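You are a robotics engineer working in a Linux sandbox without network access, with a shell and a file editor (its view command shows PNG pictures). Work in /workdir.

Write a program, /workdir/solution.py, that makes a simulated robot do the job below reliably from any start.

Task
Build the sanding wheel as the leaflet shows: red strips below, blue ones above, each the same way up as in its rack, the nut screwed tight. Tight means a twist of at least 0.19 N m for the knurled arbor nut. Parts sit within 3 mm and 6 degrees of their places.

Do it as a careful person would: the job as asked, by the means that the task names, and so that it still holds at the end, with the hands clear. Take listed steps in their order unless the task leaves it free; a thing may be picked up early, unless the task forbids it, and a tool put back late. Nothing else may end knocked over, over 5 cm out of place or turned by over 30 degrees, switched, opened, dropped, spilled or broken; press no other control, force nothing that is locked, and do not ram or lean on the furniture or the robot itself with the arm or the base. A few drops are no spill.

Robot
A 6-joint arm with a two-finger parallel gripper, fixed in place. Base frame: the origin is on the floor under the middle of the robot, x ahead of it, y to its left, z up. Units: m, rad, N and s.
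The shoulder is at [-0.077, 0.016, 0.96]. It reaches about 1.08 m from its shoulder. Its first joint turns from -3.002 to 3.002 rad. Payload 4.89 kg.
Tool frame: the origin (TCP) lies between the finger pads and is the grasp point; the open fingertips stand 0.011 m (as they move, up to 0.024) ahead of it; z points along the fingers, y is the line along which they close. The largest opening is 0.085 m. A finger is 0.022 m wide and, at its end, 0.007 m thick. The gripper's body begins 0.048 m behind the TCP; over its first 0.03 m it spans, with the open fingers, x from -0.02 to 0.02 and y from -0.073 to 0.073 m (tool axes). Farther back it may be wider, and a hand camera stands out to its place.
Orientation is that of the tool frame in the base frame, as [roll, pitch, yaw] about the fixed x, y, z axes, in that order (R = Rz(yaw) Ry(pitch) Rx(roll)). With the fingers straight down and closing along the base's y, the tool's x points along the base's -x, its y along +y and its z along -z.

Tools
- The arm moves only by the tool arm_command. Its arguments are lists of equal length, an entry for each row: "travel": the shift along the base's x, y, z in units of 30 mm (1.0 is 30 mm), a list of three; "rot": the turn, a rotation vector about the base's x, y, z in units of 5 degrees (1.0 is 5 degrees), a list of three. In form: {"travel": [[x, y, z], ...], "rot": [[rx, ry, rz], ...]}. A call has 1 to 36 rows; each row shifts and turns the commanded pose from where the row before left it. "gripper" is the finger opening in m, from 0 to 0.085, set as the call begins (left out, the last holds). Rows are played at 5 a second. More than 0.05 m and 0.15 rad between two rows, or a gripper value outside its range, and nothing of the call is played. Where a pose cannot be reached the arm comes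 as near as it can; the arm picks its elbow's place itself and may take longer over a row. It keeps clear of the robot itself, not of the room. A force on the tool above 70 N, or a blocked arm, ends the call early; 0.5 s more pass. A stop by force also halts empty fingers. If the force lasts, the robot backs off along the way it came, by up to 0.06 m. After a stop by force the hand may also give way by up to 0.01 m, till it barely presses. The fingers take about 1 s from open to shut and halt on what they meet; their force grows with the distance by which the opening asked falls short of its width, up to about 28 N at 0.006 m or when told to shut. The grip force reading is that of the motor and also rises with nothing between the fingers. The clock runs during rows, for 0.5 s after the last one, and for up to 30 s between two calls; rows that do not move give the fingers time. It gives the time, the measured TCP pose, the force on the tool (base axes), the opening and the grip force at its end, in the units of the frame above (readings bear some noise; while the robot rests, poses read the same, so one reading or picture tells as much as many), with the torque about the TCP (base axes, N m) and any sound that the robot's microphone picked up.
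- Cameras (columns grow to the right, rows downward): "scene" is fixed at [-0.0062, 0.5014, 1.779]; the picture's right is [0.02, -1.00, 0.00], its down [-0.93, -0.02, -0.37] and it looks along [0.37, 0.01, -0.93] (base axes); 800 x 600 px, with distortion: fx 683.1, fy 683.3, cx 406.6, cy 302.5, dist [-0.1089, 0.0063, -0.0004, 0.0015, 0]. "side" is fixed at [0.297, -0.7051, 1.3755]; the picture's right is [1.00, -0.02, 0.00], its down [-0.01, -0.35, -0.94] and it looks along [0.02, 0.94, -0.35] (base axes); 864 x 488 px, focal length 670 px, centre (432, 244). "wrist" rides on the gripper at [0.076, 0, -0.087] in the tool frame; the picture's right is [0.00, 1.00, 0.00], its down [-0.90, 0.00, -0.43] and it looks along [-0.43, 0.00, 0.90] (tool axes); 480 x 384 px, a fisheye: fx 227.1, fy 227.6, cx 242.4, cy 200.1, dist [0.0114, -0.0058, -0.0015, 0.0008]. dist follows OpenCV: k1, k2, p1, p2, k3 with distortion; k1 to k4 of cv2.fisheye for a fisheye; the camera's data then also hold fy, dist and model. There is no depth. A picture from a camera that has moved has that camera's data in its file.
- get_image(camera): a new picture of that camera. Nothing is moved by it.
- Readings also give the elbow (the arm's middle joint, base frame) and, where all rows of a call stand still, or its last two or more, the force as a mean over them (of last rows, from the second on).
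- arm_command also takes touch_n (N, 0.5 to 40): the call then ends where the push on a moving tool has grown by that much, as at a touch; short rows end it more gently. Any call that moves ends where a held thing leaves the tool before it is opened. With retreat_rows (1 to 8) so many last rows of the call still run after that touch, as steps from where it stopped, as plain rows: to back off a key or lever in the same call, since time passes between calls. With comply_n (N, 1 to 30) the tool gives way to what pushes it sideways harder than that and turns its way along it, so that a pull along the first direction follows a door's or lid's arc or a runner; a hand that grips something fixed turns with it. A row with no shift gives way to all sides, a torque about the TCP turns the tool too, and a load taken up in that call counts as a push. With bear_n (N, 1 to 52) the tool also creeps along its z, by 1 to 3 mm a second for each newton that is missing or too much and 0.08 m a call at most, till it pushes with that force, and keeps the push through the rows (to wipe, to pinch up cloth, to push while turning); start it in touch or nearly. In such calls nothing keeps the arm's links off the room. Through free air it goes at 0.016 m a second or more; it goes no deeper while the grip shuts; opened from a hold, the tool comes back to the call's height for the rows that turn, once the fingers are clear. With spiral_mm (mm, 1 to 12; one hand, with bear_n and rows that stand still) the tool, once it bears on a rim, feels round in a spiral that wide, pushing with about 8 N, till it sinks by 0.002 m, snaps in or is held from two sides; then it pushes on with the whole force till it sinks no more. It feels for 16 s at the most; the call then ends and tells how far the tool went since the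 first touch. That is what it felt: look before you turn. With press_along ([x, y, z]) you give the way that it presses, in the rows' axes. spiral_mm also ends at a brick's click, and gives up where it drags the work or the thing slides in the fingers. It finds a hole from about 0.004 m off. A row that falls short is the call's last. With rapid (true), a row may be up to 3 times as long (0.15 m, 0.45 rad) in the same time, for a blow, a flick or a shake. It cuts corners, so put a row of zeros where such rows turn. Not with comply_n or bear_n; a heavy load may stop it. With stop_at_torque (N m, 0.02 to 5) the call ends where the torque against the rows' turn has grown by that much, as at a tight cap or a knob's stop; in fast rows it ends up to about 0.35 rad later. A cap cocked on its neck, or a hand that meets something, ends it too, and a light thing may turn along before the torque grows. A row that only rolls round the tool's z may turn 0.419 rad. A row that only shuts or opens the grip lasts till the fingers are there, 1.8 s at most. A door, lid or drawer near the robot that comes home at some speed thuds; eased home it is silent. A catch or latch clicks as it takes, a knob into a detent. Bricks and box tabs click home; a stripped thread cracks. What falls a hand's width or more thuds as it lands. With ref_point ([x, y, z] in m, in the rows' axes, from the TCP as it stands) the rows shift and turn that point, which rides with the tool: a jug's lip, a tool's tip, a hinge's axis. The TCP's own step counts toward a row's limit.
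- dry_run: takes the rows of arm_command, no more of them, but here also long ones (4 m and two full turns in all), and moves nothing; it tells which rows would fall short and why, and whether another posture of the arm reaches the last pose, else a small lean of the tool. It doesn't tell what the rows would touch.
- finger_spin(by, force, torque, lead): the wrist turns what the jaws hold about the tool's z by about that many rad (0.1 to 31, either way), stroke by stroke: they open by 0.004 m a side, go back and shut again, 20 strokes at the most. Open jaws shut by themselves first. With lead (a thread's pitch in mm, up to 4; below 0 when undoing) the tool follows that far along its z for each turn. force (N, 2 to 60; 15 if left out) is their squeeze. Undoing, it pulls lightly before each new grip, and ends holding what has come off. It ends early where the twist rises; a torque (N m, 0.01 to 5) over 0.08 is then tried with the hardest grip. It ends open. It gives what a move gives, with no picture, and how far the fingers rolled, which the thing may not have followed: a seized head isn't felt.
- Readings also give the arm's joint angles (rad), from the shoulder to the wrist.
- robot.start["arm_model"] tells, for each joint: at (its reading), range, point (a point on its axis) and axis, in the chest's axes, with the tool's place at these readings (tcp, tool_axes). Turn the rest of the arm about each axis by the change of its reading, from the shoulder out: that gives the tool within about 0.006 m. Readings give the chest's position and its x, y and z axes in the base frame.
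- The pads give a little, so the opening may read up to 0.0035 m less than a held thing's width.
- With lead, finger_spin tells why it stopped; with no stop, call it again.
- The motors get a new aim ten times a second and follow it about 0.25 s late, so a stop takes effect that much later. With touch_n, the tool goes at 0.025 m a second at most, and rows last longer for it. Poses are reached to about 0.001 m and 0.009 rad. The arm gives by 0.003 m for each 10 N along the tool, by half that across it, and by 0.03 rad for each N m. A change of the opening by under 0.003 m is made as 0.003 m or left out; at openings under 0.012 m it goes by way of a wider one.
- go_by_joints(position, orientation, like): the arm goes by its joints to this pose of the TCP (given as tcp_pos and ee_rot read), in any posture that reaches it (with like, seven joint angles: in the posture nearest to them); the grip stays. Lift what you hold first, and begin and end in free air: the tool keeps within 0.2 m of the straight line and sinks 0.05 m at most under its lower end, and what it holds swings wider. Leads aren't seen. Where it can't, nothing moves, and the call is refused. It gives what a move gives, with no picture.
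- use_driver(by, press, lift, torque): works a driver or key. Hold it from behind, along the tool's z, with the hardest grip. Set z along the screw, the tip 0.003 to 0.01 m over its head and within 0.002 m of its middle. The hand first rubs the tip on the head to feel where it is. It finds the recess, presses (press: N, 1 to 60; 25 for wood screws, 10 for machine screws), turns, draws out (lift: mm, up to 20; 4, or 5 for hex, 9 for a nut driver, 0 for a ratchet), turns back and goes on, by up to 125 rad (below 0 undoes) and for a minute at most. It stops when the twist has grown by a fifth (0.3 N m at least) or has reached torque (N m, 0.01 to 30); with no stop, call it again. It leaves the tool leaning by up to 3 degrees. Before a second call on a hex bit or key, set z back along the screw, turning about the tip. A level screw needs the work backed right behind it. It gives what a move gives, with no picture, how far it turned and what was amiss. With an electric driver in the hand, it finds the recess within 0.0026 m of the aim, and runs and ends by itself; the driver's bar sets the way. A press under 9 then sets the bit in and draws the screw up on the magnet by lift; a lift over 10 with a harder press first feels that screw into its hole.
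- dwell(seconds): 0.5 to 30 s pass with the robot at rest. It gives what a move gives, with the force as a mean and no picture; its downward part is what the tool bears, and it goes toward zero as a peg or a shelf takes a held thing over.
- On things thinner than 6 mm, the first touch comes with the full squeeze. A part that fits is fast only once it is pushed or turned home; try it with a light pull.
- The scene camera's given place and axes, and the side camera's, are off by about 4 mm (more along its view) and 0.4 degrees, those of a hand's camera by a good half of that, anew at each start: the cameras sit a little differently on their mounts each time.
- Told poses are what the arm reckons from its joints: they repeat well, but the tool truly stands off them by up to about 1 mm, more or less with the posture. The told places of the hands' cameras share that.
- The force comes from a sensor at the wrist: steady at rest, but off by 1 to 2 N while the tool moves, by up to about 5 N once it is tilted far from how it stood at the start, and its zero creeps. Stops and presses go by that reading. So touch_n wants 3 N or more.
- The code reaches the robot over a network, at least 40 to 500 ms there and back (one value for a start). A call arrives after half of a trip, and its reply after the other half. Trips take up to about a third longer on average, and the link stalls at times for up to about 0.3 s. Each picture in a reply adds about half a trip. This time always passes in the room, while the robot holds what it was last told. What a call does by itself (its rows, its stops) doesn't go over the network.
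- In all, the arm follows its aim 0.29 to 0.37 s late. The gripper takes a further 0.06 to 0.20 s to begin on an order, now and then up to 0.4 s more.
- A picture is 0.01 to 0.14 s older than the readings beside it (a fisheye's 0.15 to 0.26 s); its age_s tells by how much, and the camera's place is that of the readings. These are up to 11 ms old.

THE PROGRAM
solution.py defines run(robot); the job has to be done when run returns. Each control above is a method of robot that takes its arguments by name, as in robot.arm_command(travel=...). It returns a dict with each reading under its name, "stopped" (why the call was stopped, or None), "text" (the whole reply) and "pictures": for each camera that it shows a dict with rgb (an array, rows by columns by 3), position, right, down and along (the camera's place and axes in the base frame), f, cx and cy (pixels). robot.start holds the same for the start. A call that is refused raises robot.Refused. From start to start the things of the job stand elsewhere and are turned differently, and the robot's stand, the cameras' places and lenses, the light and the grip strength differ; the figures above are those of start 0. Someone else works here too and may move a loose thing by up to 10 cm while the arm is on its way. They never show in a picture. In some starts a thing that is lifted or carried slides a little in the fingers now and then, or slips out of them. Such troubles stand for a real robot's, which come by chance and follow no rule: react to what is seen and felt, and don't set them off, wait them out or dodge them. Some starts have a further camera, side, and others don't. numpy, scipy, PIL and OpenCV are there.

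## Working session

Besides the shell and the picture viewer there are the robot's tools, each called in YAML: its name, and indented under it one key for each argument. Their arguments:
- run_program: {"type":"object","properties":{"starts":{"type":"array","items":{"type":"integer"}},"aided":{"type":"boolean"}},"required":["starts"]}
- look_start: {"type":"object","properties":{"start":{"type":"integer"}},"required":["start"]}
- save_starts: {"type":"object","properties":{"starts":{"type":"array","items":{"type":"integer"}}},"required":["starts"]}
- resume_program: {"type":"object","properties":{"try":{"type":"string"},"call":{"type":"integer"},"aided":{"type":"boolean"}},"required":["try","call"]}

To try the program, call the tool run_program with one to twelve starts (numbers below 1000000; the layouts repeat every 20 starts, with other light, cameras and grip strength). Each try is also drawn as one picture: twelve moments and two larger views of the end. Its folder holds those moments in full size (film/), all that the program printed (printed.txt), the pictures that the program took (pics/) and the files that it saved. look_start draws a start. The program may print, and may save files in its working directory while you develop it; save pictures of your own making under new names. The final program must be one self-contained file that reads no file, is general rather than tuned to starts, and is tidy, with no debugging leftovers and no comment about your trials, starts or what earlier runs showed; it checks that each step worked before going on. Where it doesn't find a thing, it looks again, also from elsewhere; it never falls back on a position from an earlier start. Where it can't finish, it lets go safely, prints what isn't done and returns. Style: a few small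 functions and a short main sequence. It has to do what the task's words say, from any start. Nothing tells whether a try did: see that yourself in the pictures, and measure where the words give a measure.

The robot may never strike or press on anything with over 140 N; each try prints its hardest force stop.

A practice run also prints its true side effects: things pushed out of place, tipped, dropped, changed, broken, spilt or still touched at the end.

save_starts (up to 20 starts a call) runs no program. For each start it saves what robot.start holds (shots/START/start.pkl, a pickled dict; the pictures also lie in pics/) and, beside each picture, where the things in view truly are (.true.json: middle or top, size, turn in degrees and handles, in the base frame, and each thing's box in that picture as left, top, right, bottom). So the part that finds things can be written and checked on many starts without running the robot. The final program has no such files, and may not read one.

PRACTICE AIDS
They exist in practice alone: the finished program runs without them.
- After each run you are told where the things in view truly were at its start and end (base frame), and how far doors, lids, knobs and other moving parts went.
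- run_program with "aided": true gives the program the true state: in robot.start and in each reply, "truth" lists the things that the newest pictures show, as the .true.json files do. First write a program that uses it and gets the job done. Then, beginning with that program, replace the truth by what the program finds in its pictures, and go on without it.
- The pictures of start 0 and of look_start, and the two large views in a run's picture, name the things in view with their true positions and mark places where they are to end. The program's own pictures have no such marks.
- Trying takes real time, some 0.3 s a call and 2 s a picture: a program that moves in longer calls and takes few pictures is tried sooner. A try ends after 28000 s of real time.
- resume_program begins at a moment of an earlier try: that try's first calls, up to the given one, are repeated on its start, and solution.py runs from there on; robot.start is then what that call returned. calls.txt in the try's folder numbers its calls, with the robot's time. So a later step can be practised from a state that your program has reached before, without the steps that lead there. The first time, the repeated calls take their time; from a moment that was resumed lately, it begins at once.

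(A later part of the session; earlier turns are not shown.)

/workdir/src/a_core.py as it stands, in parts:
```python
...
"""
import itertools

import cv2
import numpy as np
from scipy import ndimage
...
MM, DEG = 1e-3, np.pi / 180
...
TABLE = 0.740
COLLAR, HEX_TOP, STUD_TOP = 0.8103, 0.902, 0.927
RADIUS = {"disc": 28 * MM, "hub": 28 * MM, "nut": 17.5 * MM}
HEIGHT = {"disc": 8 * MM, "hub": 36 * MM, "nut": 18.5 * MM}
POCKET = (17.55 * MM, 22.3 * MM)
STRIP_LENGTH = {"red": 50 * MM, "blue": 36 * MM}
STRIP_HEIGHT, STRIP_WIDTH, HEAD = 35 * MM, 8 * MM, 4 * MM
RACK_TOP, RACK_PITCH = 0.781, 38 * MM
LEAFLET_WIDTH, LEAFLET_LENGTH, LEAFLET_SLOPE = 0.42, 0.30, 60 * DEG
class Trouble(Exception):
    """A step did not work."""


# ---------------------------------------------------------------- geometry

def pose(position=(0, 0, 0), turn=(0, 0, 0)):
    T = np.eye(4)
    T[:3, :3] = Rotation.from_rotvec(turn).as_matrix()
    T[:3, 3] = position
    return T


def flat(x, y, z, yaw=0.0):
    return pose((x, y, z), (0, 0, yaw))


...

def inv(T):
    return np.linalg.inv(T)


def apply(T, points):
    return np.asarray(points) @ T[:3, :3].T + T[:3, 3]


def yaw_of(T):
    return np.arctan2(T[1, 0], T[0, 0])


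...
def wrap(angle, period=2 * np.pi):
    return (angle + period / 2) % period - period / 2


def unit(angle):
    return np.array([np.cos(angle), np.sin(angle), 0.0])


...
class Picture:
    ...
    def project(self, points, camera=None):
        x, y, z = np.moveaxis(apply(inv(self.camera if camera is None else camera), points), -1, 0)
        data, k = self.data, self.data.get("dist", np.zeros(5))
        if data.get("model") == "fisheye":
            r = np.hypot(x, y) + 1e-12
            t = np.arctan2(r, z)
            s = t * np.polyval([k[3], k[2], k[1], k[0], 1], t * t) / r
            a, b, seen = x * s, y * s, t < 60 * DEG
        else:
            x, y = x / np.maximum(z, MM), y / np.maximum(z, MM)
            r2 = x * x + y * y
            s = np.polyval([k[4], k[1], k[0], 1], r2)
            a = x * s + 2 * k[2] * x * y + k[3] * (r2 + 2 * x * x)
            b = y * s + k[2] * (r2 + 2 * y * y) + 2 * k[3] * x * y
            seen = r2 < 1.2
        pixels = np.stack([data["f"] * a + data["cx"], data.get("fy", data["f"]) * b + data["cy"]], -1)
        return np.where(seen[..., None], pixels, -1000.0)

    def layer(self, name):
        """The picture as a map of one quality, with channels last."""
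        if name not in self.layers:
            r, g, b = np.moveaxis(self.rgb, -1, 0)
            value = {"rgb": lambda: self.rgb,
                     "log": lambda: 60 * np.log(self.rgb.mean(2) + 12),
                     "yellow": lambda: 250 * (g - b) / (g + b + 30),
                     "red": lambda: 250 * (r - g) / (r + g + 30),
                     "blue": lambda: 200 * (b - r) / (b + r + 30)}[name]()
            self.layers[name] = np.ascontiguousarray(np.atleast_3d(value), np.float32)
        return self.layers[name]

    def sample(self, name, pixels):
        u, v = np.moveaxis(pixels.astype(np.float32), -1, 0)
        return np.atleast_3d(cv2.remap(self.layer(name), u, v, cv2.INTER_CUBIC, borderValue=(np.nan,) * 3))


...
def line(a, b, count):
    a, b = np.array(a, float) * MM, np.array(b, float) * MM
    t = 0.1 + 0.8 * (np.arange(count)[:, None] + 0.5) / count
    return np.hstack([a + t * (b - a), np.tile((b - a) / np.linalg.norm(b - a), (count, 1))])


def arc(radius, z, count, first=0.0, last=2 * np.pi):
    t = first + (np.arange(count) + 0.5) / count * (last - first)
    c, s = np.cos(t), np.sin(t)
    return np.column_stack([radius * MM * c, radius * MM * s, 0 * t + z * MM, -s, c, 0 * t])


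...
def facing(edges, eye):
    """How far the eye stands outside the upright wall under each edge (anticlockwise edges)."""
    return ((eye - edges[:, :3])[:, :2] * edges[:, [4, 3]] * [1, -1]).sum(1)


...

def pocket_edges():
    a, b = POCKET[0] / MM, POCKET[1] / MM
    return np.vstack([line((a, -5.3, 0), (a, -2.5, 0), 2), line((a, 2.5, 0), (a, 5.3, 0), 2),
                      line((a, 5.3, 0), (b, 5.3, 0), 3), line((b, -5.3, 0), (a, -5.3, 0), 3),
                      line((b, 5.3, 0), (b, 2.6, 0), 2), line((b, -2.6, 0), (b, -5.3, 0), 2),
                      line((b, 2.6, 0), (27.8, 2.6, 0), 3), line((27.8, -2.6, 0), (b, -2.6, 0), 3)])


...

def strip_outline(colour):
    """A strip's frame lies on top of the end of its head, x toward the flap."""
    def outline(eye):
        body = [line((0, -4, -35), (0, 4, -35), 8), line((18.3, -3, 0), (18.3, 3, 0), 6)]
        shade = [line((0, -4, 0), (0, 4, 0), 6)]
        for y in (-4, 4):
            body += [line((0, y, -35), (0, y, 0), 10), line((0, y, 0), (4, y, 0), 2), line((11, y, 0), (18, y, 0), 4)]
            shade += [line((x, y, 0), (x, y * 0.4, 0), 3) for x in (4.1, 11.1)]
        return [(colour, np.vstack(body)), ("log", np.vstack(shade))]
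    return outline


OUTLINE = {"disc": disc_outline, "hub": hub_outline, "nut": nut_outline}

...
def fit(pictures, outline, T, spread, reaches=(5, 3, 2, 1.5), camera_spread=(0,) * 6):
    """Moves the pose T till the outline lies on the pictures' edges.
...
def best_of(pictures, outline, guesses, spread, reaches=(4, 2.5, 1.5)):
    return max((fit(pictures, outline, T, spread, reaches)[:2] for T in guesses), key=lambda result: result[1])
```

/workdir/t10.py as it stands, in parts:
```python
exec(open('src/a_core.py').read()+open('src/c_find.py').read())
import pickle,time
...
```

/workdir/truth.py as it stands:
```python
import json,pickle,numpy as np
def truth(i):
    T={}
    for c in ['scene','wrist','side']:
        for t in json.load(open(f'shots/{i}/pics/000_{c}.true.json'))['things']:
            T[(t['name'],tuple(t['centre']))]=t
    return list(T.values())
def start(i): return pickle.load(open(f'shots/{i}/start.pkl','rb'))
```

View /workdir/v/a.png

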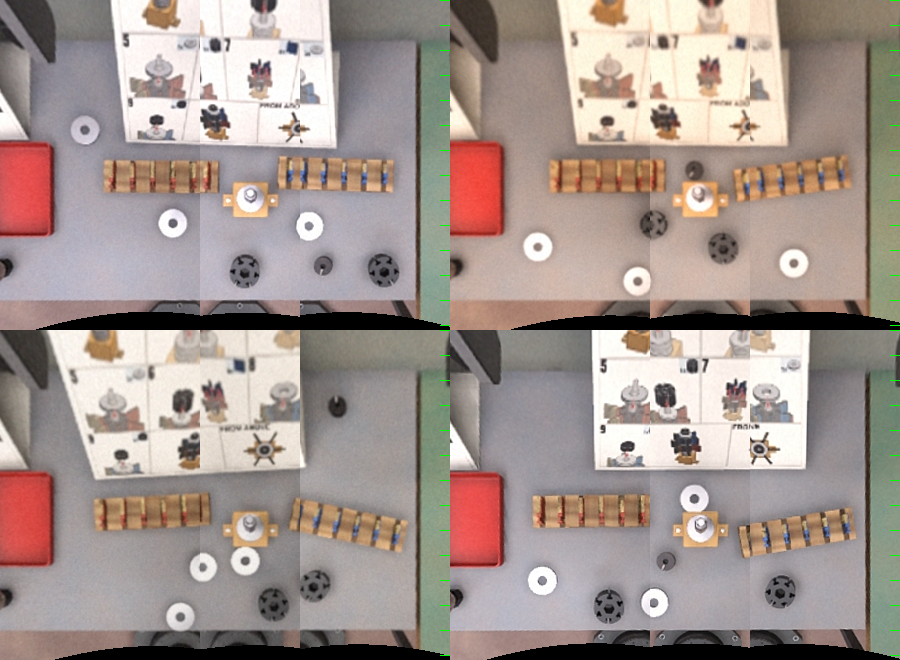

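```bash
cd /workdir && python3 - <<'EOF'
s=open('src/a_core.py').read()
s=s.replace('''data["f"] * a + data["cx"], data.get("fy", data["f"]) * b + data["cy"]], -1)
        return np.where(seen[..., None], pixels, -1000.0)''','''data["f"] * a + data["cx"], data.get("fy", data["f"]) * b + data["cy"]], -1)
        return np.where(seen[..., None], pixels - 0.5, -1000.0)''')
s=s.replace('''STRIP_HEIGHT, STRIP_WIDTH, HEAD = 35 * MM, 8 * MM, 4 * MM
RACK_TOP, RACK_PITCH = 0.781, 38 * MM''','''STRIP_HEIGHT, STRIP_WIDTH = 34.5 * MM, 8 * MM
RACK_FLOOR, RACK_PITCH = 0.746, 38 * MM''')
a=s.index('def strip_outline'); b=s.index('OUTLINE = {')
s=s[:a]+'''def strip_outline(colour):
    """A strip's frame lies on top of the end of its head, x toward the flap."""
    def outline(eye):
        body, shade = [line((0, -4, -34), (0, 4, -34), 8)], [line((0.2, -4, -0.2), (0.2, 4, -0.2), 6)]
        for y in (-4, 4):
            body += [line((0, y, -34), (0, y, 0), 10), line((0, y, 0), (4, y, 0), 2), line((11, y, 0), (18, y, 0), 4)]
            shade += [line((x, y, -0.2), (x, y * 0.4, -0.2), 3) for x in (3.9, 10.8)]
        return [(colour, np.vstack(body)), ("log", np.vstack(shade))]
    return outline


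'''+s[b:]
s=s.replace('''"nut": nut_outline}''','''"nut": nut_outline,
           "red": strip_outline("red"), "blue": strip_outline("blue")}''')
open('src/a_core.py','w').write(s)
EOF
cat > src/c_find.py <<'EOF'


# ---------------------------------------------------------------- finding things on the table

class TopView:
    """A picture laid onto level planes, on a grid round the origin of a frame."""

    def __init__(self, picture, frame, half_x=0.45, half_y=0.3, step=2 * MM):
        self.picture, self.frame, self.step = picture, frame, step
        x, y = np.meshgrid(np.arange(-half_x, half_x, step), np.arange(-half_y, half_y, step))
        self.points = apply(frame, np.stack([x, y, 0 * x], -1))

    def at(self, layer, z):
        self.points[..., 2] = z
        return self.picture.sample(layer, self.picture.project(self.points))[..., 0]

    def correlate(self, view, samples, yaw=0.0):
        """Sums the view under samples (x, y, weight), laid at each cell in turn."""
        cells = np.round(apply(flat(0, 0, 0, yaw), samples * [1, 1, 0])[:, :2] / self.step).astype(int)
        size = np.abs(cells).max()
        kernel = np.zeros((2 * size + 1,) * 2, np.float32)
        np.add.at(kernel, (cells[:, 1] + size, cells[:, 0] + size), samples[:, 2])
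        return cv2.filter2D(view, -1, kernel, borderType=cv2.BORDER_REPLICATE)

    def peaks(self, scores, z, yaws, least, count):
        """The best poses in a stack of score maps, one map for each yaw."""
        score = scores.max(0)
        tops = np.argwhere((score == ndimage.maximum_filter(score, int(0.04 / self.step) | 1)) & (score > least))
        tops = sorted(map(tuple, tops), key=lambda cell: -score[cell])[:count]
        if DEBUG: print([round(float(score[c]),2) for c in tops],end=' ')
        return [flat(*self.points[i, j, :2], z, yaw_of(self.frame) + yaws[np.argmax(scores[:, i, j])]) for i, j in tops]

    def match(self, layer, parts, yaws, least, count=1, limits=(None, None)):
        """Looks for a pattern of (height, samples) parts; its poses are given at the first height."""
        views = [self.at(layer, z) for z, _ in parts]
        views = [np.clip(np.where(np.isnan(view), 0, view - np.nanmedian(view)), *limits) for view in views]
        scores = np.array([sum(self.correlate(view, samples, yaw) for view, (_, samples) in zip(views, parts))
                           for yaw in yaws])
        return self.peaks(scores, parts[0][0], yaws, least, count)

    def circles(self, z, radius, count):
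        """The places round which the edges at this height best follow a circle."""
        gy, gx = np.nan_to_num(np.gradient(cv2.GaussianBlur(self.at("log", z), (0, 0), 0.6)))
        norm, t = gx * gx + gy * gy + 1.5 ** 2, np.linspace(0, 2 * np.pi, 96, endpoint=False)
        score = sum(self.correlate(field / norm, np.column_stack([radius * np.cos(t), radius * np.sin(t), wave / len(t)]))
                    for field, wave in ((gx * gx - gy * gy, np.cos(2 * t)), (2 * gx * gy, np.sin(2 * t))))
        return self.peaks(score[None], z, [0], 0.5, count)


def patch(x0, x1, y0, y1, weight):
    """Samples over a rectangle (mm) whose weights add up to weight."""
    x, y = np.meshgrid(np.linspace(x0, x1, int(x1 - x0) // 2 + 1), np.linspace(y0, y1, int(y1 - y0) // 2 + 1))
    return np.column_stack([x.ravel() * MM, y.ravel() * MM, np.full(x.size, weight / x.size)])


def find_arbor(picture, frame):
    """The arbor's pose with y away from the robot, or None."""
    top = patch(-30, 30, -30, 30, 1)
    top = top[np.hypot(top[:, 0], top[:, 1]) > 27 * MM]
    top[:, 2] = 0.7 / len(top)
    lugs = [patch(40, 52, -10, 10, 0.15), patch(-52, -40, -10, 10, 0.15)]
    gaps = [patch(x, x + 10, y, y + 12, -0.125) for x in (-52, 42) for y in (-30, 18)]
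    pattern = [(TABLE + 0.042, top), (TABLE + 0.007, np.vstack(lugs + gaps)), (COLLAR, patch(-14, 14, -14, 14, -0.5))]
    guesses = TopView(picture, frame).match("yellow", pattern, np.arange(-90, 90, 10) * DEG, least=5, count=3)
    guesses = [flat(*T[:2, 3], TABLE, yaw_of(T)) for T in guesses]
    arbor, seen = best_of([picture], arbor_outline, guesses, (4, 4, 0, 0, 0, 6))
    return arbor if seen > 0.6 else None


def find_rack(picture, arbor, colour):
    """The middle of the tops of the six strips, x from their heads to their flaps, or None."""
    offsets = (np.arange(6) - 2.5) * RACK_PITCH / MM
    comb = np.vstack([patch(-16, 0, y - 4, y + 4, 1 / 6) for y in offsets]
                     + [patch(-16, 0, y + 15, y + 23, -1 / 5) for y in offsets[:5]])
    top = RACK_FLOOR + STRIP_HEIGHT
    racks = TopView(picture, arbor).match(colour, [(top - 5 * MM, comb)], np.arange(45, 136, 2) * DEG,
                                          least=10, limits=(25, 90))
    return racks[0] @ flat(0, 0, 5 * MM) if racks else None


def leaflet_outline(eye):
    """The leaflet's frame lies in the middle of its foot, y toward its back."""
    x, (y, z) = LEAFLET_WIDTH / 2 / MM, unit(LEAFLET_SLOPE)[:2] * LEAFLET_LENGTH / MM
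    return [("log", np.vstack([line((-x, 0, 2), (x, 0, 2), 40), line((-x, 0, 2), (-x, y, z), 30),
                               line((x, 0, 2), (x, y, z), 30)]))]


def find_leaflet(picture, arbor):
    x = LEAFLET_WIDTH / 2 / MM
    pattern = [(TABLE, np.vstack([patch(-x, x, 2, 10, 1), patch(-x, x, -10, -2, -1)]))]
    for rise in (10, 40, 70, 100):
        y = rise / np.tan(LEAFLET_SLOPE)
        sides = [patch(s * (x + d) - 4, s * (x + d) + 4, y - 4, y + 4, -np.sign(d) / 8) for s in (-1, 1) for d in (-6, 6)]
        pattern.append((TABLE + rise * MM, np.vstack(sides)))
    guesses = TopView(picture, arbor, step=3 * MM).match("log", pattern, np.arange(-24, 25, 2) * DEG, least=10,
                                                         limits=(-10, 40))
    leaflet, seen = best_of([picture], leaflet_outline, guesses, (8, 8, 0, 0, 0, 2), (4, 3, 2))
    if DEBUG: print('leaf',round(seen,2),end=' ')
    return leaflet if seen > 0.4 else None


def tone(picture, T, radii):
    """The median brightness on circles round T."""
    points = np.stack([apply(T, arc(radius / MM, 0, 36)[:, :3]) for radius in radii])
    return np.median(np.nan_to_num(picture.sample("log", picture.project(points))))


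def refit(picture, kind, T, spread=4, reaches=(4, 2.5, 1.5)):
    """A ring's or strip's exact pose near T, or None."""
    yaws = np.arange(0, 60, 15) * DEG if kind == "hub" else [0]
    turn = 0 if kind in ("disc", "nut") else 8
    T, seen = best_of([picture], OUTLINE[kind], [T @ flat(0, 0, 0, yaw) for yaw in yaws],
                      (spread, spread, 0, 0, 0, turn), reaches)
    return T, seen


def find_rings(picture, frame):
    """Discs, hubs and nuts that lie on the table, as (kind, pose)."""
    view, found = TopView(picture, frame), []
    for kind, radius in RADIUS.items():
        for T in view.circles(TABLE + HEIGHT[kind], radius, 10):
            shade = tone(picture, T, [0.5 * radius, 0.85 * radius]) - tone(picture, T, [radius + 0.012])
            if (shade > -12) == (kind == "disc"):
                T, seen = refit(picture, kind, T, 2, (2, 1.5))
                found.append((kind, T, seen, shade))
    return found
EOF
python3 - <<'EOF'
s=open('/workdir/src/a_core.py').read()
s=s.replace('''    return max((fit(pictures, outline, T, spread, reaches)[:2] for T in guesses), key=lambda result: result[1])''','''    fits = [fit(pictures, outline, T, spread, reaches)[:2] for T in guesses]
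    return max(fits, key=lambda result: result[1], default=(None, 0.0))''')
open('/workdir/src/a_core.py','w').write(s)
EOF
cat > t11.py <<'EOF'
DEBUG=0
exec(open('src/a_core.py').read()+open('src/c_find.py').read())
from truth import *
import time
O=pickle.load(open('over.pkl','rb'))
HP=pose(turn=(.126*DEG,-.126*DEG,0))
st={}
for i,(A,c,ds,sc) in O.items():
    T=truth(i); t0=time.time(); P=[Picture(d,c@HP) for d in ds]
    print(i,end=' '); DEBUG=1
    for col,n,k in(('red','long',1),('blue','short',2)):
        R=find_rack(P[k],A,col); C=np.array([t['centre'] for t in T if t['name'].startswith(n)]); e=apply(inv(R),C)
        print(col,np.round(e[:,0].mean()/MM,1),np.round(wrap(e[:,1]+.019,.038).mean()/MM,1),'yaw %.1f'%(np.polyfit(e[:,1],e[:,0],1)[0]/DEG),end=' ')
    Lf=find_leaflet(P[0],A); R=inv(A)@Lf; print(np.round(R[:2,3]/MM),round(yaw_of(R)/DEG,1)); DEBUG=0
    for p in P:
        for kind,X,seen,shade in find_rings(p,A):
            e=min([np.hypot(*(np.array(t['centre'][:2])-X[:2,3])) for t in T if kind in t['name']],default=1)
            st.setdefault((kind,e<.005),[]).append((i,*np.round((inv(A)@X)[:2,3]/MM),round(seen,2),round(shade)))
pickle.dump(st,open('st.pkl','wb'))
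for k,v in st.items():
    v=np.array(v); print(k,len(v),'seen',np.percentile(v[:,3],[0,10,50,90,100]),'shade',np.percentile(v[:,4],[0,10,50,90,100]))
EOF
python3 t11.py
```

```text
0 [34.7] red 8.8 1.6 yaw -1.0 [11.89] blue 0.8 1.7 yaw -1.5 [37.94] leaf 0.73 [31. 95.] -2.1
1 [34.49] red 9.4 0.4 yaw -0.8 [16.28] blue 1.7 0.6 yaw -1.2 [42.13] leaf 0.72 [-41. 110.] -1.7
2 [37.95] red 6.7 1.5 yaw -1.0 [15.24] blue -1.6 0.9 yaw 0.4 [47.18] leaf 0.6 [-67. 109.] -3.7
3 [32.17] red 8.7 -0.2 yaw 0.5 [11.61] blue 0.1 -0.5 yaw -0.3 [45.35] leaf 0.63 [-32. 107.] 0.5
4 [34.51] red 6.5 0.8 yaw -0.1 [14.25] blue -0.9 1.8 yaw -1.2 [47.12] leaf 0.72 [-58. 103.] 3.8
5 [34.31] red 9.1 -1.3 yaw -0.3 [10.56] blue 1.5 0.5 yaw -1.6 [48.82] leaf 0.67 [-95. 110.] 4.4
6 [30.71] red 6.8 1.0 yaw -1.0 [11.39] blue -2.3 0.2 yaw -0.2 [45.46] leaf 0.71 [ 32. 108.] -0.2
7 [37.64] red 10.0 -1.0 yaw 0.1 [13.0] blue 2.2 0.6 yaw -0.6 [49.89] leaf 0.69 [  1. 121.] 0.1
8 [33.62] red 10.2 -0.9 yaw -0.2 [] Traceback (most recent call last):
    m, n = a.shape[-2:]
    ^^^^
ValueError: not enough values to unpack (expected 2, got 0)

During handling of the above exception, another exception occurred:

Traceback (most recent call last):
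  File "/workdir/t11.py", line 12, in <module>
    R=find_rack(P[k],A,col); C=np.array([t['centre'] for t in T if t['name'].startswith(n)]); e=apply(inv(R),C)
                                                                                                      ~~~^^^
  File "<string>", line 49, in inv
numpy.linalg.LinAlgError: 0-dimensional array given. Array must be at least two-dimensional
```

```bash
cd /workdir && python3 - <<'EOF'
s=open('src/a_core.py').read()
s=s.replace('''"red": lambda: 250 * (r - g) / (r + g + 30),''','''"red": lambda: 250 * (r - g - np.maximum(g - b, 0)) / (r + g + 30),''')
open('src/a_core.py','w').write(s)
s=open('src/c_find.py').read()
a=s.index('def find_rack'); b=s.index('def leaflet_outline')
s=s[:a]+'''def find_rack(picture, arbor, colour):
    """The poses of the six strips that stand in a row, or an empty list."""
    offsets, top = (np.arange(6) - 2.5) * RACK_PITCH, RACK_FLOOR + STRIP_HEIGHT
    comb = np.vstack([patch(1, 17, y - 3, y + 3, 1 / 6) for y in offsets / MM]
                     + [patch(1, 17, y + 15, y + 23, -1 / 5) for y in offsets[:5] / MM])
    racks = TopView(picture, arbor).match(colour, [(top, comb)], np.arange(44, 137, 2) * DEG, least=12, limits=(0, 60))
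    return [rack @ flat(0, y, 0) for rack in racks for y in offsets]


'''+s[b:]
open('src/c_find.py','w').write(s)
s=open('t11.py').read()
s=s.replace("R=find_rack(P[k],A,col);","find_rack(P[0],A,col); find_rack(P[3-k],A,col); R=find_rack(P[k],A,col)[2]@flat(STRIP_LENGTH[col]/2,.019,0);")
open('t11.py','w').write(s)
EOF
python3 t11.py
```

```text
0 [53.08] [56.1] [42.35] red 1.8 1.4 yaw 0.0 [45.45] [26.0] [33.52] blue 1.2 2.3 yaw -0.5 [37.94] leaf 0.73 [31. 95.] -2.1
1 [51.44] [55.43] [42.56] red 2.4 0.3 yaw 0.2 [47.27] [41.48] [38.71] blue 2.0 1.1 yaw -0.2 [42.13] leaf 0.72 [-41. 110.] -1.7
2 [53.47] [55.41] [45.15] red -0.3 1.3 yaw -0.0 [48.1] [27.8] [38.53] blue -1.2 0.9 yaw 1.4 [47.18] leaf 0.6 [-67. 109.] -3.7
3 [51.93] [53.98] [40.6] red 1.7 -0.0 yaw -0.5 [41.14] [19.6] [31.88] blue 0.8 1.0 yaw 0.7 [45.35] leaf 0.63 [-32. 107.] 0.5
4 [55.04] [54.36] [41.67] red -0.5 0.3 yaw -1.1 [47.28] [32.76] [37.22] blue -0.6 1.8 yaw -0.2 [47.12] leaf 0.72 [-58. 103.] 3.8
5 [51.79] [55.22] [41.38] red 0.1 -1.7 yaw -1.3 [45.53] [31.57] [31.13] blue 0.3 -0.1 yaw -0.6 [48.82] leaf 0.67 [-95. 110.] 4.4
6 [53.43] [51.27] [38.24] red -2.1 0.6 yaw -0.0 [42.52] [32.77] [31.38] blue -2.2 0.7 yaw -1.2 [45.46] leaf 0.71 [ 32. 108.] -0.2
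7 [56.23] [51.56] [44.79] red 1.0 1.2 yaw -0.9 [42.93] [30.94] [34.11] blue 0.6 -0.2 yaw 0.4 [49.89] leaf 0.69 [  1. 121.] 0.1
8 [51.86] [55.03] [42.21] red 3.1 -1.7 yaw 0.8 [41.22] [29.9] [30.16] blue 0.4 -0.8 yaw 0.3 [47.53] leaf 0.69 [ 35. 110.] 2.1
9 [55.77] [55.48] [41.78] red -0.1 1.2 yaw 0.4 [43.57] [29.92] [31.03] blue -1.4 1.2 yaw 0.5 [41.27] leaf 0.75 [ 27. 112.] -4.2
('disc', np.True_) 87 seen [0.7   0.736 0.82  0.98  1.   ] shade [ 5.  14.6 23.  27.4 37. ]
('disc', np.False_) 32 seen [0.34  0.39  0.56  0.698 0.92 ] shade [12. 15. 19. 25. 27.]
('hub', np.True_) 50 seen [0.39  0.518 0.71  0.88  0.94 ] shade [-37.  -34.  -28.  -21.9 -13. ]
('hub', np.False_) 18 seen [0.21  0.305 0.41  0.489 0.52 ] shade [-73.  -71.6 -37.  -20.  -18. ]
('nut', False) 142 seen [0.2   0.342 0.49  0.845 1.   ] shade [-71.  -62.  -30.5 -17.  -12. ]
```

```bash
cd /workdir && python3 - <<'EOF'
import pickle,numpy as np
st=pickle.load(open('st.pkl','rb'))
f=lambda v:' '.join('%d(%d,%d)%.2f/%d'%x for x in v)
print('disc F',f([x for x in st[('disc',False)] if x[3]>.5]))
print('hub F',f([x for x in st[('hub',False)] if x[3]>.4]))
print('hub T',f([x for x in st[('hub',True)] if x[3]<.6]))
print('nut',f([x for x in st[('nut',False)] if x[3]>.56]))
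EOF
```

```text
disc F 0(-1,5)0.64/21 1(0,4)0.56/25 1(32,3)0.70/19 1(-32,4)0.57/19 2(0,6)0.67/27 2(-34,7)0.56/12 3(-1,5)0.78/23 4(1,4)0.63/25 5(0,6)0.64/22 5(33,4)0.56/19 6(1,5)0.61/26 6(251,-128)0.90/12 6(32,4)0.54/17 6(-31,4)0.64/19 7(0,4)0.56/21 7(32,3)0.61/22 7(-37,7)0.52/16 8(1,4)0.68/25 8(253,-138)0.92/12 8(33,3)0.66/17 9(0,5)0.52/25 9(-32,3)0.61/19
hub F 0(173,-161)0.47/-65 1(225,-127)0.51/-67 4(264,-144)0.41/-38 4(-273,32)0.47/-32 6(-109,-109)0.41/-71 7(136,-113)0.46/-66 8(-238,47)0.43/-23 9(-197,-175)0.47/-36 9(-118,-75)0.48/-73 9(-165,-175)0.52/-73
hub T 3(-92,-48)0.53/-23 3(-95,-48)0.48/-36 3(41,-93)0.50/-33 3(-91,-50)0.39/-34 4(81,-84)0.52/-32 5(43,-141)0.56/-32 5(42,-143)0.49/-29 5(130,-108)0.56/-35 5(133,-106)0.52/-24 5(44,-141)0.57/-24 8(-225,-133)0.49/-28
nut 0(115,-73)1.00/-35 0(414,7)0.62/-19 0(114,-73)0.74/-35 0(286,19)0.60/-42 0(116,-72)1.00/-22 1(146,-127)0.80/-39 1(-113,241)0.65/-67 1(412,8)0.60/-20 1(146,-127)0.80/-42 1(147,-127)1.00/-31 2(203,-143)0.78/-42 2(413,10)0.71/-18 2(202,-142)0.93/-49 2(204,-144)0.88/-39 3(-11,57)0.71/-35 3(-13,56)0.85/-41 3(-10,57)0.70/-37 4(190,-69)0.65/-31 4(411,7)0.71/-18 4(189,-70)0.78/-42 4(-79,229)0.62/-68 4(191,-69)0.98/-30 5(174,236)0.71/-54 5(411,7)0.64/-14 5(175,237)0.78/-54 6(161,-138)0.78/-42 6(410,8)0.69/-17 6(159,-138)0.76/-47 6(236,-27)0.60/-37 6(162,-139)1.00/-35 6(-86,237)0.58/-63 7(-67,-61)0.94/-22 7(412,8)0.60/-20 7(-68,-60)1.00/-38 7(-67,-60)0.91/-32 8(165,-149)0.72/-43 8(411,8)0.67/-17 8(162,-150)0.67/-51 8(406,7)0.58/-20 8(167,-148)0.85/-36 8(-179,57)0.64/-21 8(-87,240)0.62/-66 9(-52,-53)0.96/-21 9(412,8)0.69/-25 9(-52,-52)0.91/-33 9(412,8)0.64/-24 9(292,-10)0.58/-50 9(-52,-54)0.93/-29
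```

```bash
cd /workdir && python3 - <<'EOF'
s=open('src/a_core.py').read()
s=s.replace('''import itertools

import cv2''','''import itertools
from dataclasses import dataclass

import cv2''')
s=s.replace('''    """A step did not work."""
''','''    """A step did not work."""


@dataclass(eq=False)
class Thing:
    kind: str
    pose: np.ndarray
''')
s=s.replace('''HEIGHT = {"disc": 8 * MM, "hub": 36 * MM, "nut": 18.5 * MM}''','''HEIGHT = {"disc": 8 * MM, "hub": 36 * MM, "nut": 18.5 * MM, "red": 34.5 * MM, "blue": 34.5 * MM}''')
s=s.replace('''STRIP_HEIGHT, STRIP_WIDTH = 34.5 * MM, 8 * MM
''','''STRIP_WIDTH, SLOT = 8 * MM, 17.9 * MM
''')
s=s.replace('''def inv(T):''','''def raised(T, rise):
    return pose((0, 0, rise)) @ T


def at_height(T, z):
    return raised(T, z - T[2, 3])


def inv(T):''')
s=s.replace('''def pocket_edges():''','''def silhouette(kind):
    def outline(eye):
        top, bottom = arc(RADIUS[kind] / MM, 0, 48), arc(RADIUS[kind] / MM, -HEIGHT[kind] / MM, 48)
        return [("log", np.vstack([top[facing(top, eye) < 0], bottom[facing(top, eye) > 0]]))]
    return outline


def pocket_edges():''')
open('src/a_core.py','w').write(s)
s=open('src/c_find.py').read()
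s=s.replace("RACK_FLOOR + STRIP_HEIGHT","RACK_FLOOR + HEIGHT[colour]")
s=s.replace("        if DEBUG: print([round(float(score[c]),2) for c in tops],end=' ')\n","").replace("    if DEBUG: print('leaf',round(seen,2),end=' ')\n","")
s=s[:s.index('def tone')]+'''def find_tray(picture, arbor):
    """The corners of the red tray, if there is one."""
    view = TopView(picture, arbor, half_x=0.6, step=4 * MM)
    blobs, _ = ndimage.label(ndimage.binary_opening(view.at("red", TABLE + 0.02) > 40, iterations=6))
    cells = view.points[blobs > 0][:, :2].astype(np.float32)
    return apply(inv(arbor), view.points[ndimage.binary_dilation(blobs > 0, iterations=3)]) if len(cells) else None


def on_circles(picture, layer, T, radii):
    points = np.stack([apply(T, arc(radius / MM, 0, 36)[:, :3]) for radius in radii])
    return np.nan_to_num(picture.sample(layer, picture.project(points)))


def find_rings(picture, frame, half_x, half_y):
    """Discs, hubs and nuts that lie on the table, as (share seen, thing)."""
    view, found = TopView(picture, frame, half_x, half_y), []
    for kind, radius in RADIUS.items():
        for T in view.circles(TABLE + HEIGHT[kind], radius, 8):
            shade = (np.median(on_circles(picture, "log", T, [0.5 * radius, 0.85 * radius]))
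                     - np.median(on_circles(picture, "log", T, [radius + 0.012])))
            if (shade > -12) == (kind == "disc"):
                T, seen, _ = fit([picture], OUTLINE[kind] if kind == "nut" else silhouette(kind), T,
                                 (2, 2, 0, 0, 0, 0), (2, 1.5))
                found.append((seen, Thing(kind, T)))
    return found
'''
open('src/c_find.py','w').write(s)
EOF
cat > t11.py <<'EOF'
exec(open('src/a_core.py').read()+open('src/c_find.py').read())
from truth import *
O=pickle.load(open('over.pkl','rb'))
HP=pose(turn=(.126*DEG,-.126*DEG,0))
st={}
for i,(A,c,ds,sc) in O.items():
    T=truth(i); P=[Picture(d,c@HP) for d in ds]
    t=find_tray(P[1],A); print(np.round(t.min(0),3),np.round(t.max(0),3),end=';')
    for p,x in zip(P,(0,-.2,.2)):
        for seen,th in find_rings(p,A@flat(x,0,0),.19,.3):
            X=th.pose;kind=th.kind
            e=min([np.hypot(*(np.array(t['centre'][:2])-X[:2,3])) for t in T if kind in t['name']],default=1)
            st.setdefault((kind,bool(e<.005)),[]).append((i,*np.round((inv(A)@X)[:2,3]/MM),round(seen,2)))
f=lambda v:' '.join('%d(%d,%d)%.2f'%x for x in v)
for k,v in st.items():
    print(k,len(v),f([x for x in v if (x[3]<.8 if k[1] else x[3]>.55)]))
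EOF
python3 t11.py
```

```text
[-0.524 -0.08   0.02 ] [-0.372  0.124  0.02 ];[-0.524 -0.08   0.02 ] [-0.372  0.124  0.02 ];[-0.524 -0.08   0.02 ] [-0.372  0.124  0.02 ];[-0.524 -0.08   0.02 ] [-0.372  0.124  0.02 ];[-0.524 -0.08   0.02 ] [-0.376  0.124  0.02 ];[-0.524 -0.08   0.02 ] [-0.376  0.124  0.02 ];[-0.524 -0.08   0.02 ] [-0.376  0.124  0.02 ];[-0.524 -0.084  0.02 ] [-0.376  0.124  0.02 ];[-0.524 -0.08   0.02 ] [-0.376  0.124  0.02 ];[-0.524 -0.08   0.02 ] [-0.372  0.124  0.02 ];('disc', True) 44 0(-14,-91)0.65 1(-330,140)0.73 3(-126,-161)0.75 7(-92,-143)0.77 7(-93,-142)0.62 7(-12,61)0.58 9(128,-101)0.75
('disc', False) 10 3(-1,6)0.69 6(0,6)0.56
('nut', False) 52 0(115,-73)1.00 0(116,-72)1.00 1(146,-127)0.80 1(-113,241)0.65 1(147,-127)1.00 2(125,234)0.56 2(204,-144)0.88 3(-11,57)0.71 3(-13,56)0.85 4(-79,229)0.62 4(191,-69)0.98 5(72,267)0.56 5(175,237)0.78 6(161,-138)0.78 6(162,-139)1.00 7(-67,-61)0.94 7(-68,-60)1.00 8(165,-149)0.72 8(167,-148)0.85 9(-52,-53)0.96 9(-52,-52)0.91
('hub', True) 26 3(43,-92)0.69 3(-94,-48)0.52 3(-95,-47)0.40 3(42,-92)0.50 5(43,-141)0.52 5(132,-107)0.73 5(42,-142)0.50 8(-61,-119)0.77 8(-60,-119)0.52
('hub', False) 10 
```

```bash
cd /workdir && cat > t12.py <<'EOF'
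exec(open('src/a_core.py').read()+open('src/c_find.py').read().replace("return [flat(*self.points[i, j, :2]","self.sc=[score[c] for c in tops]\n        return [flat(*self.points[i, j, :2]"))
from truth import *
O=pickle.load(open('over.pkl','rb'))
HP=pose(turn=(.126*DEG,-.126*DEG,0))
NUT={0:(115,-73),1:(146,-127),2:(204,-144),3:(-13,56),4:(191,-69),5:(175,237),6:(162,-139),7:(-68,-60),8:(167,-148),9:(-52,-53)}
st={}
for i,(A,c,ds,sc) in O.items():
    T=truth(i)+[dict(name='nut',centre=apply(A,np.r_[NUT[i],0]*MM))]; P=[Picture(d,c@HP) for d in ds]
    for p,x in zip(P,(0,-.2,.2)):
        view=TopView(p,A@flat(x,0,0),.19,.3)
        for kind,r in RADIUS.items():
            C=view.circles(TABLE+HEIGHT[kind],r,8)
            for X,s in zip(C,view.sc):
                e=min([np.hypot(*(np.array(t['centre'][:2])-X[:2,3])) for t in T if kind in t['name']],default=1)
                ins=on_circles(p,'log',X,[.5*r,.85*r]); out=on_circles(p,'log',X,[r+.012])
                X,seen,_=fit([p],silhouette(kind),X,(2,2,0,0,0,0),(2,1.5))
                st.setdefault((kind,bool(e<.007)),[]).append((i,*np.round((inv(A)@X)[:2,3]/MM),s,seen,np.percentile(ins,75)-np.median(out),np.median(ins)-np.median(out)))
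f=lambda v:' '.join('%d(%d,%d)%.2f/%.2f/%d/%d'%x for x in v)
for k,v in st.items():
    print(k,len(v))
    if k[1]: print(np.round(np.percentile(np.array(v)[:,3:],[0,10,50,100],axis=0).T,2).tolist())
    else: print(f([x for x in v if x[3]>.6 and (x[6]>-12 if k[0]=='disc' else x[5]<-10)]))
EOF
python3 t12.py
```

```text
('disc', True) 44
[[0.52, 0.92, 0.95, 0.97], [0.58, 0.75, 0.98, 1.0], [14.0, 18.56, 23.47, 30.28], [13.99, 18.32, 23.1, 30.15]]
('disc', False) 49
0(-1,4)0.73/0.52/22/21 1(0,5)0.70/0.54/26/25 2(0,7)0.71/0.50/29/26 3(-1,6)0.78/0.69/26/23 4(2,4)0.73/0.50/30/24 5(0,7)0.67/0.54/27/22 6(0,6)0.72/0.56/27/26 7(1,4)0.73/0.50/24/21 8(1,4)0.76/0.54/27/25 9(1,5)0.65/0.46/26/24
('hub', False) 63
4(263,-143)0.64/0.29/-30/-37 5(126,-107)0.75/0.27/-26/-32 6(-31,-80)0.63/0.25/-26/-45 7(153,-112)0.62/0.29/-23/-41 7(-169,-133)0.62/0.27/-22/-55
('nut', True) 17
[[0.69, 0.75, 0.87, 0.94], [0.44, 0.53, 0.77, 1.0], [-51.35, -40.1, -33.95, -19.83], [-54.01, -42.47, -35.35, -21.27]]
('nut', False) 95
3(-115,241)0.61/0.15/-51/-61 3(-52,247)0.68/0.25/-57/-62 4(-95,289)0.75/0.31/-13/-26 4(-78,230)0.64/0.40/-62/-68 5(168,230)0.61/0.23/-45/-52 5(-139,240)0.61/0.27/-50/-57 6(-27,234)0.61/0.42/-51/-62 8(-26,236)0.62/0.29/-53/-61
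('hub', True) 27
[[0.67, 0.69, 0.79, 0.92], [0.31, 0.5, 0.85, 0.92], [-32.12, -29.89, -23.69, -18.23], [-35.69, -32.25, -26.0, -19.03]]
```

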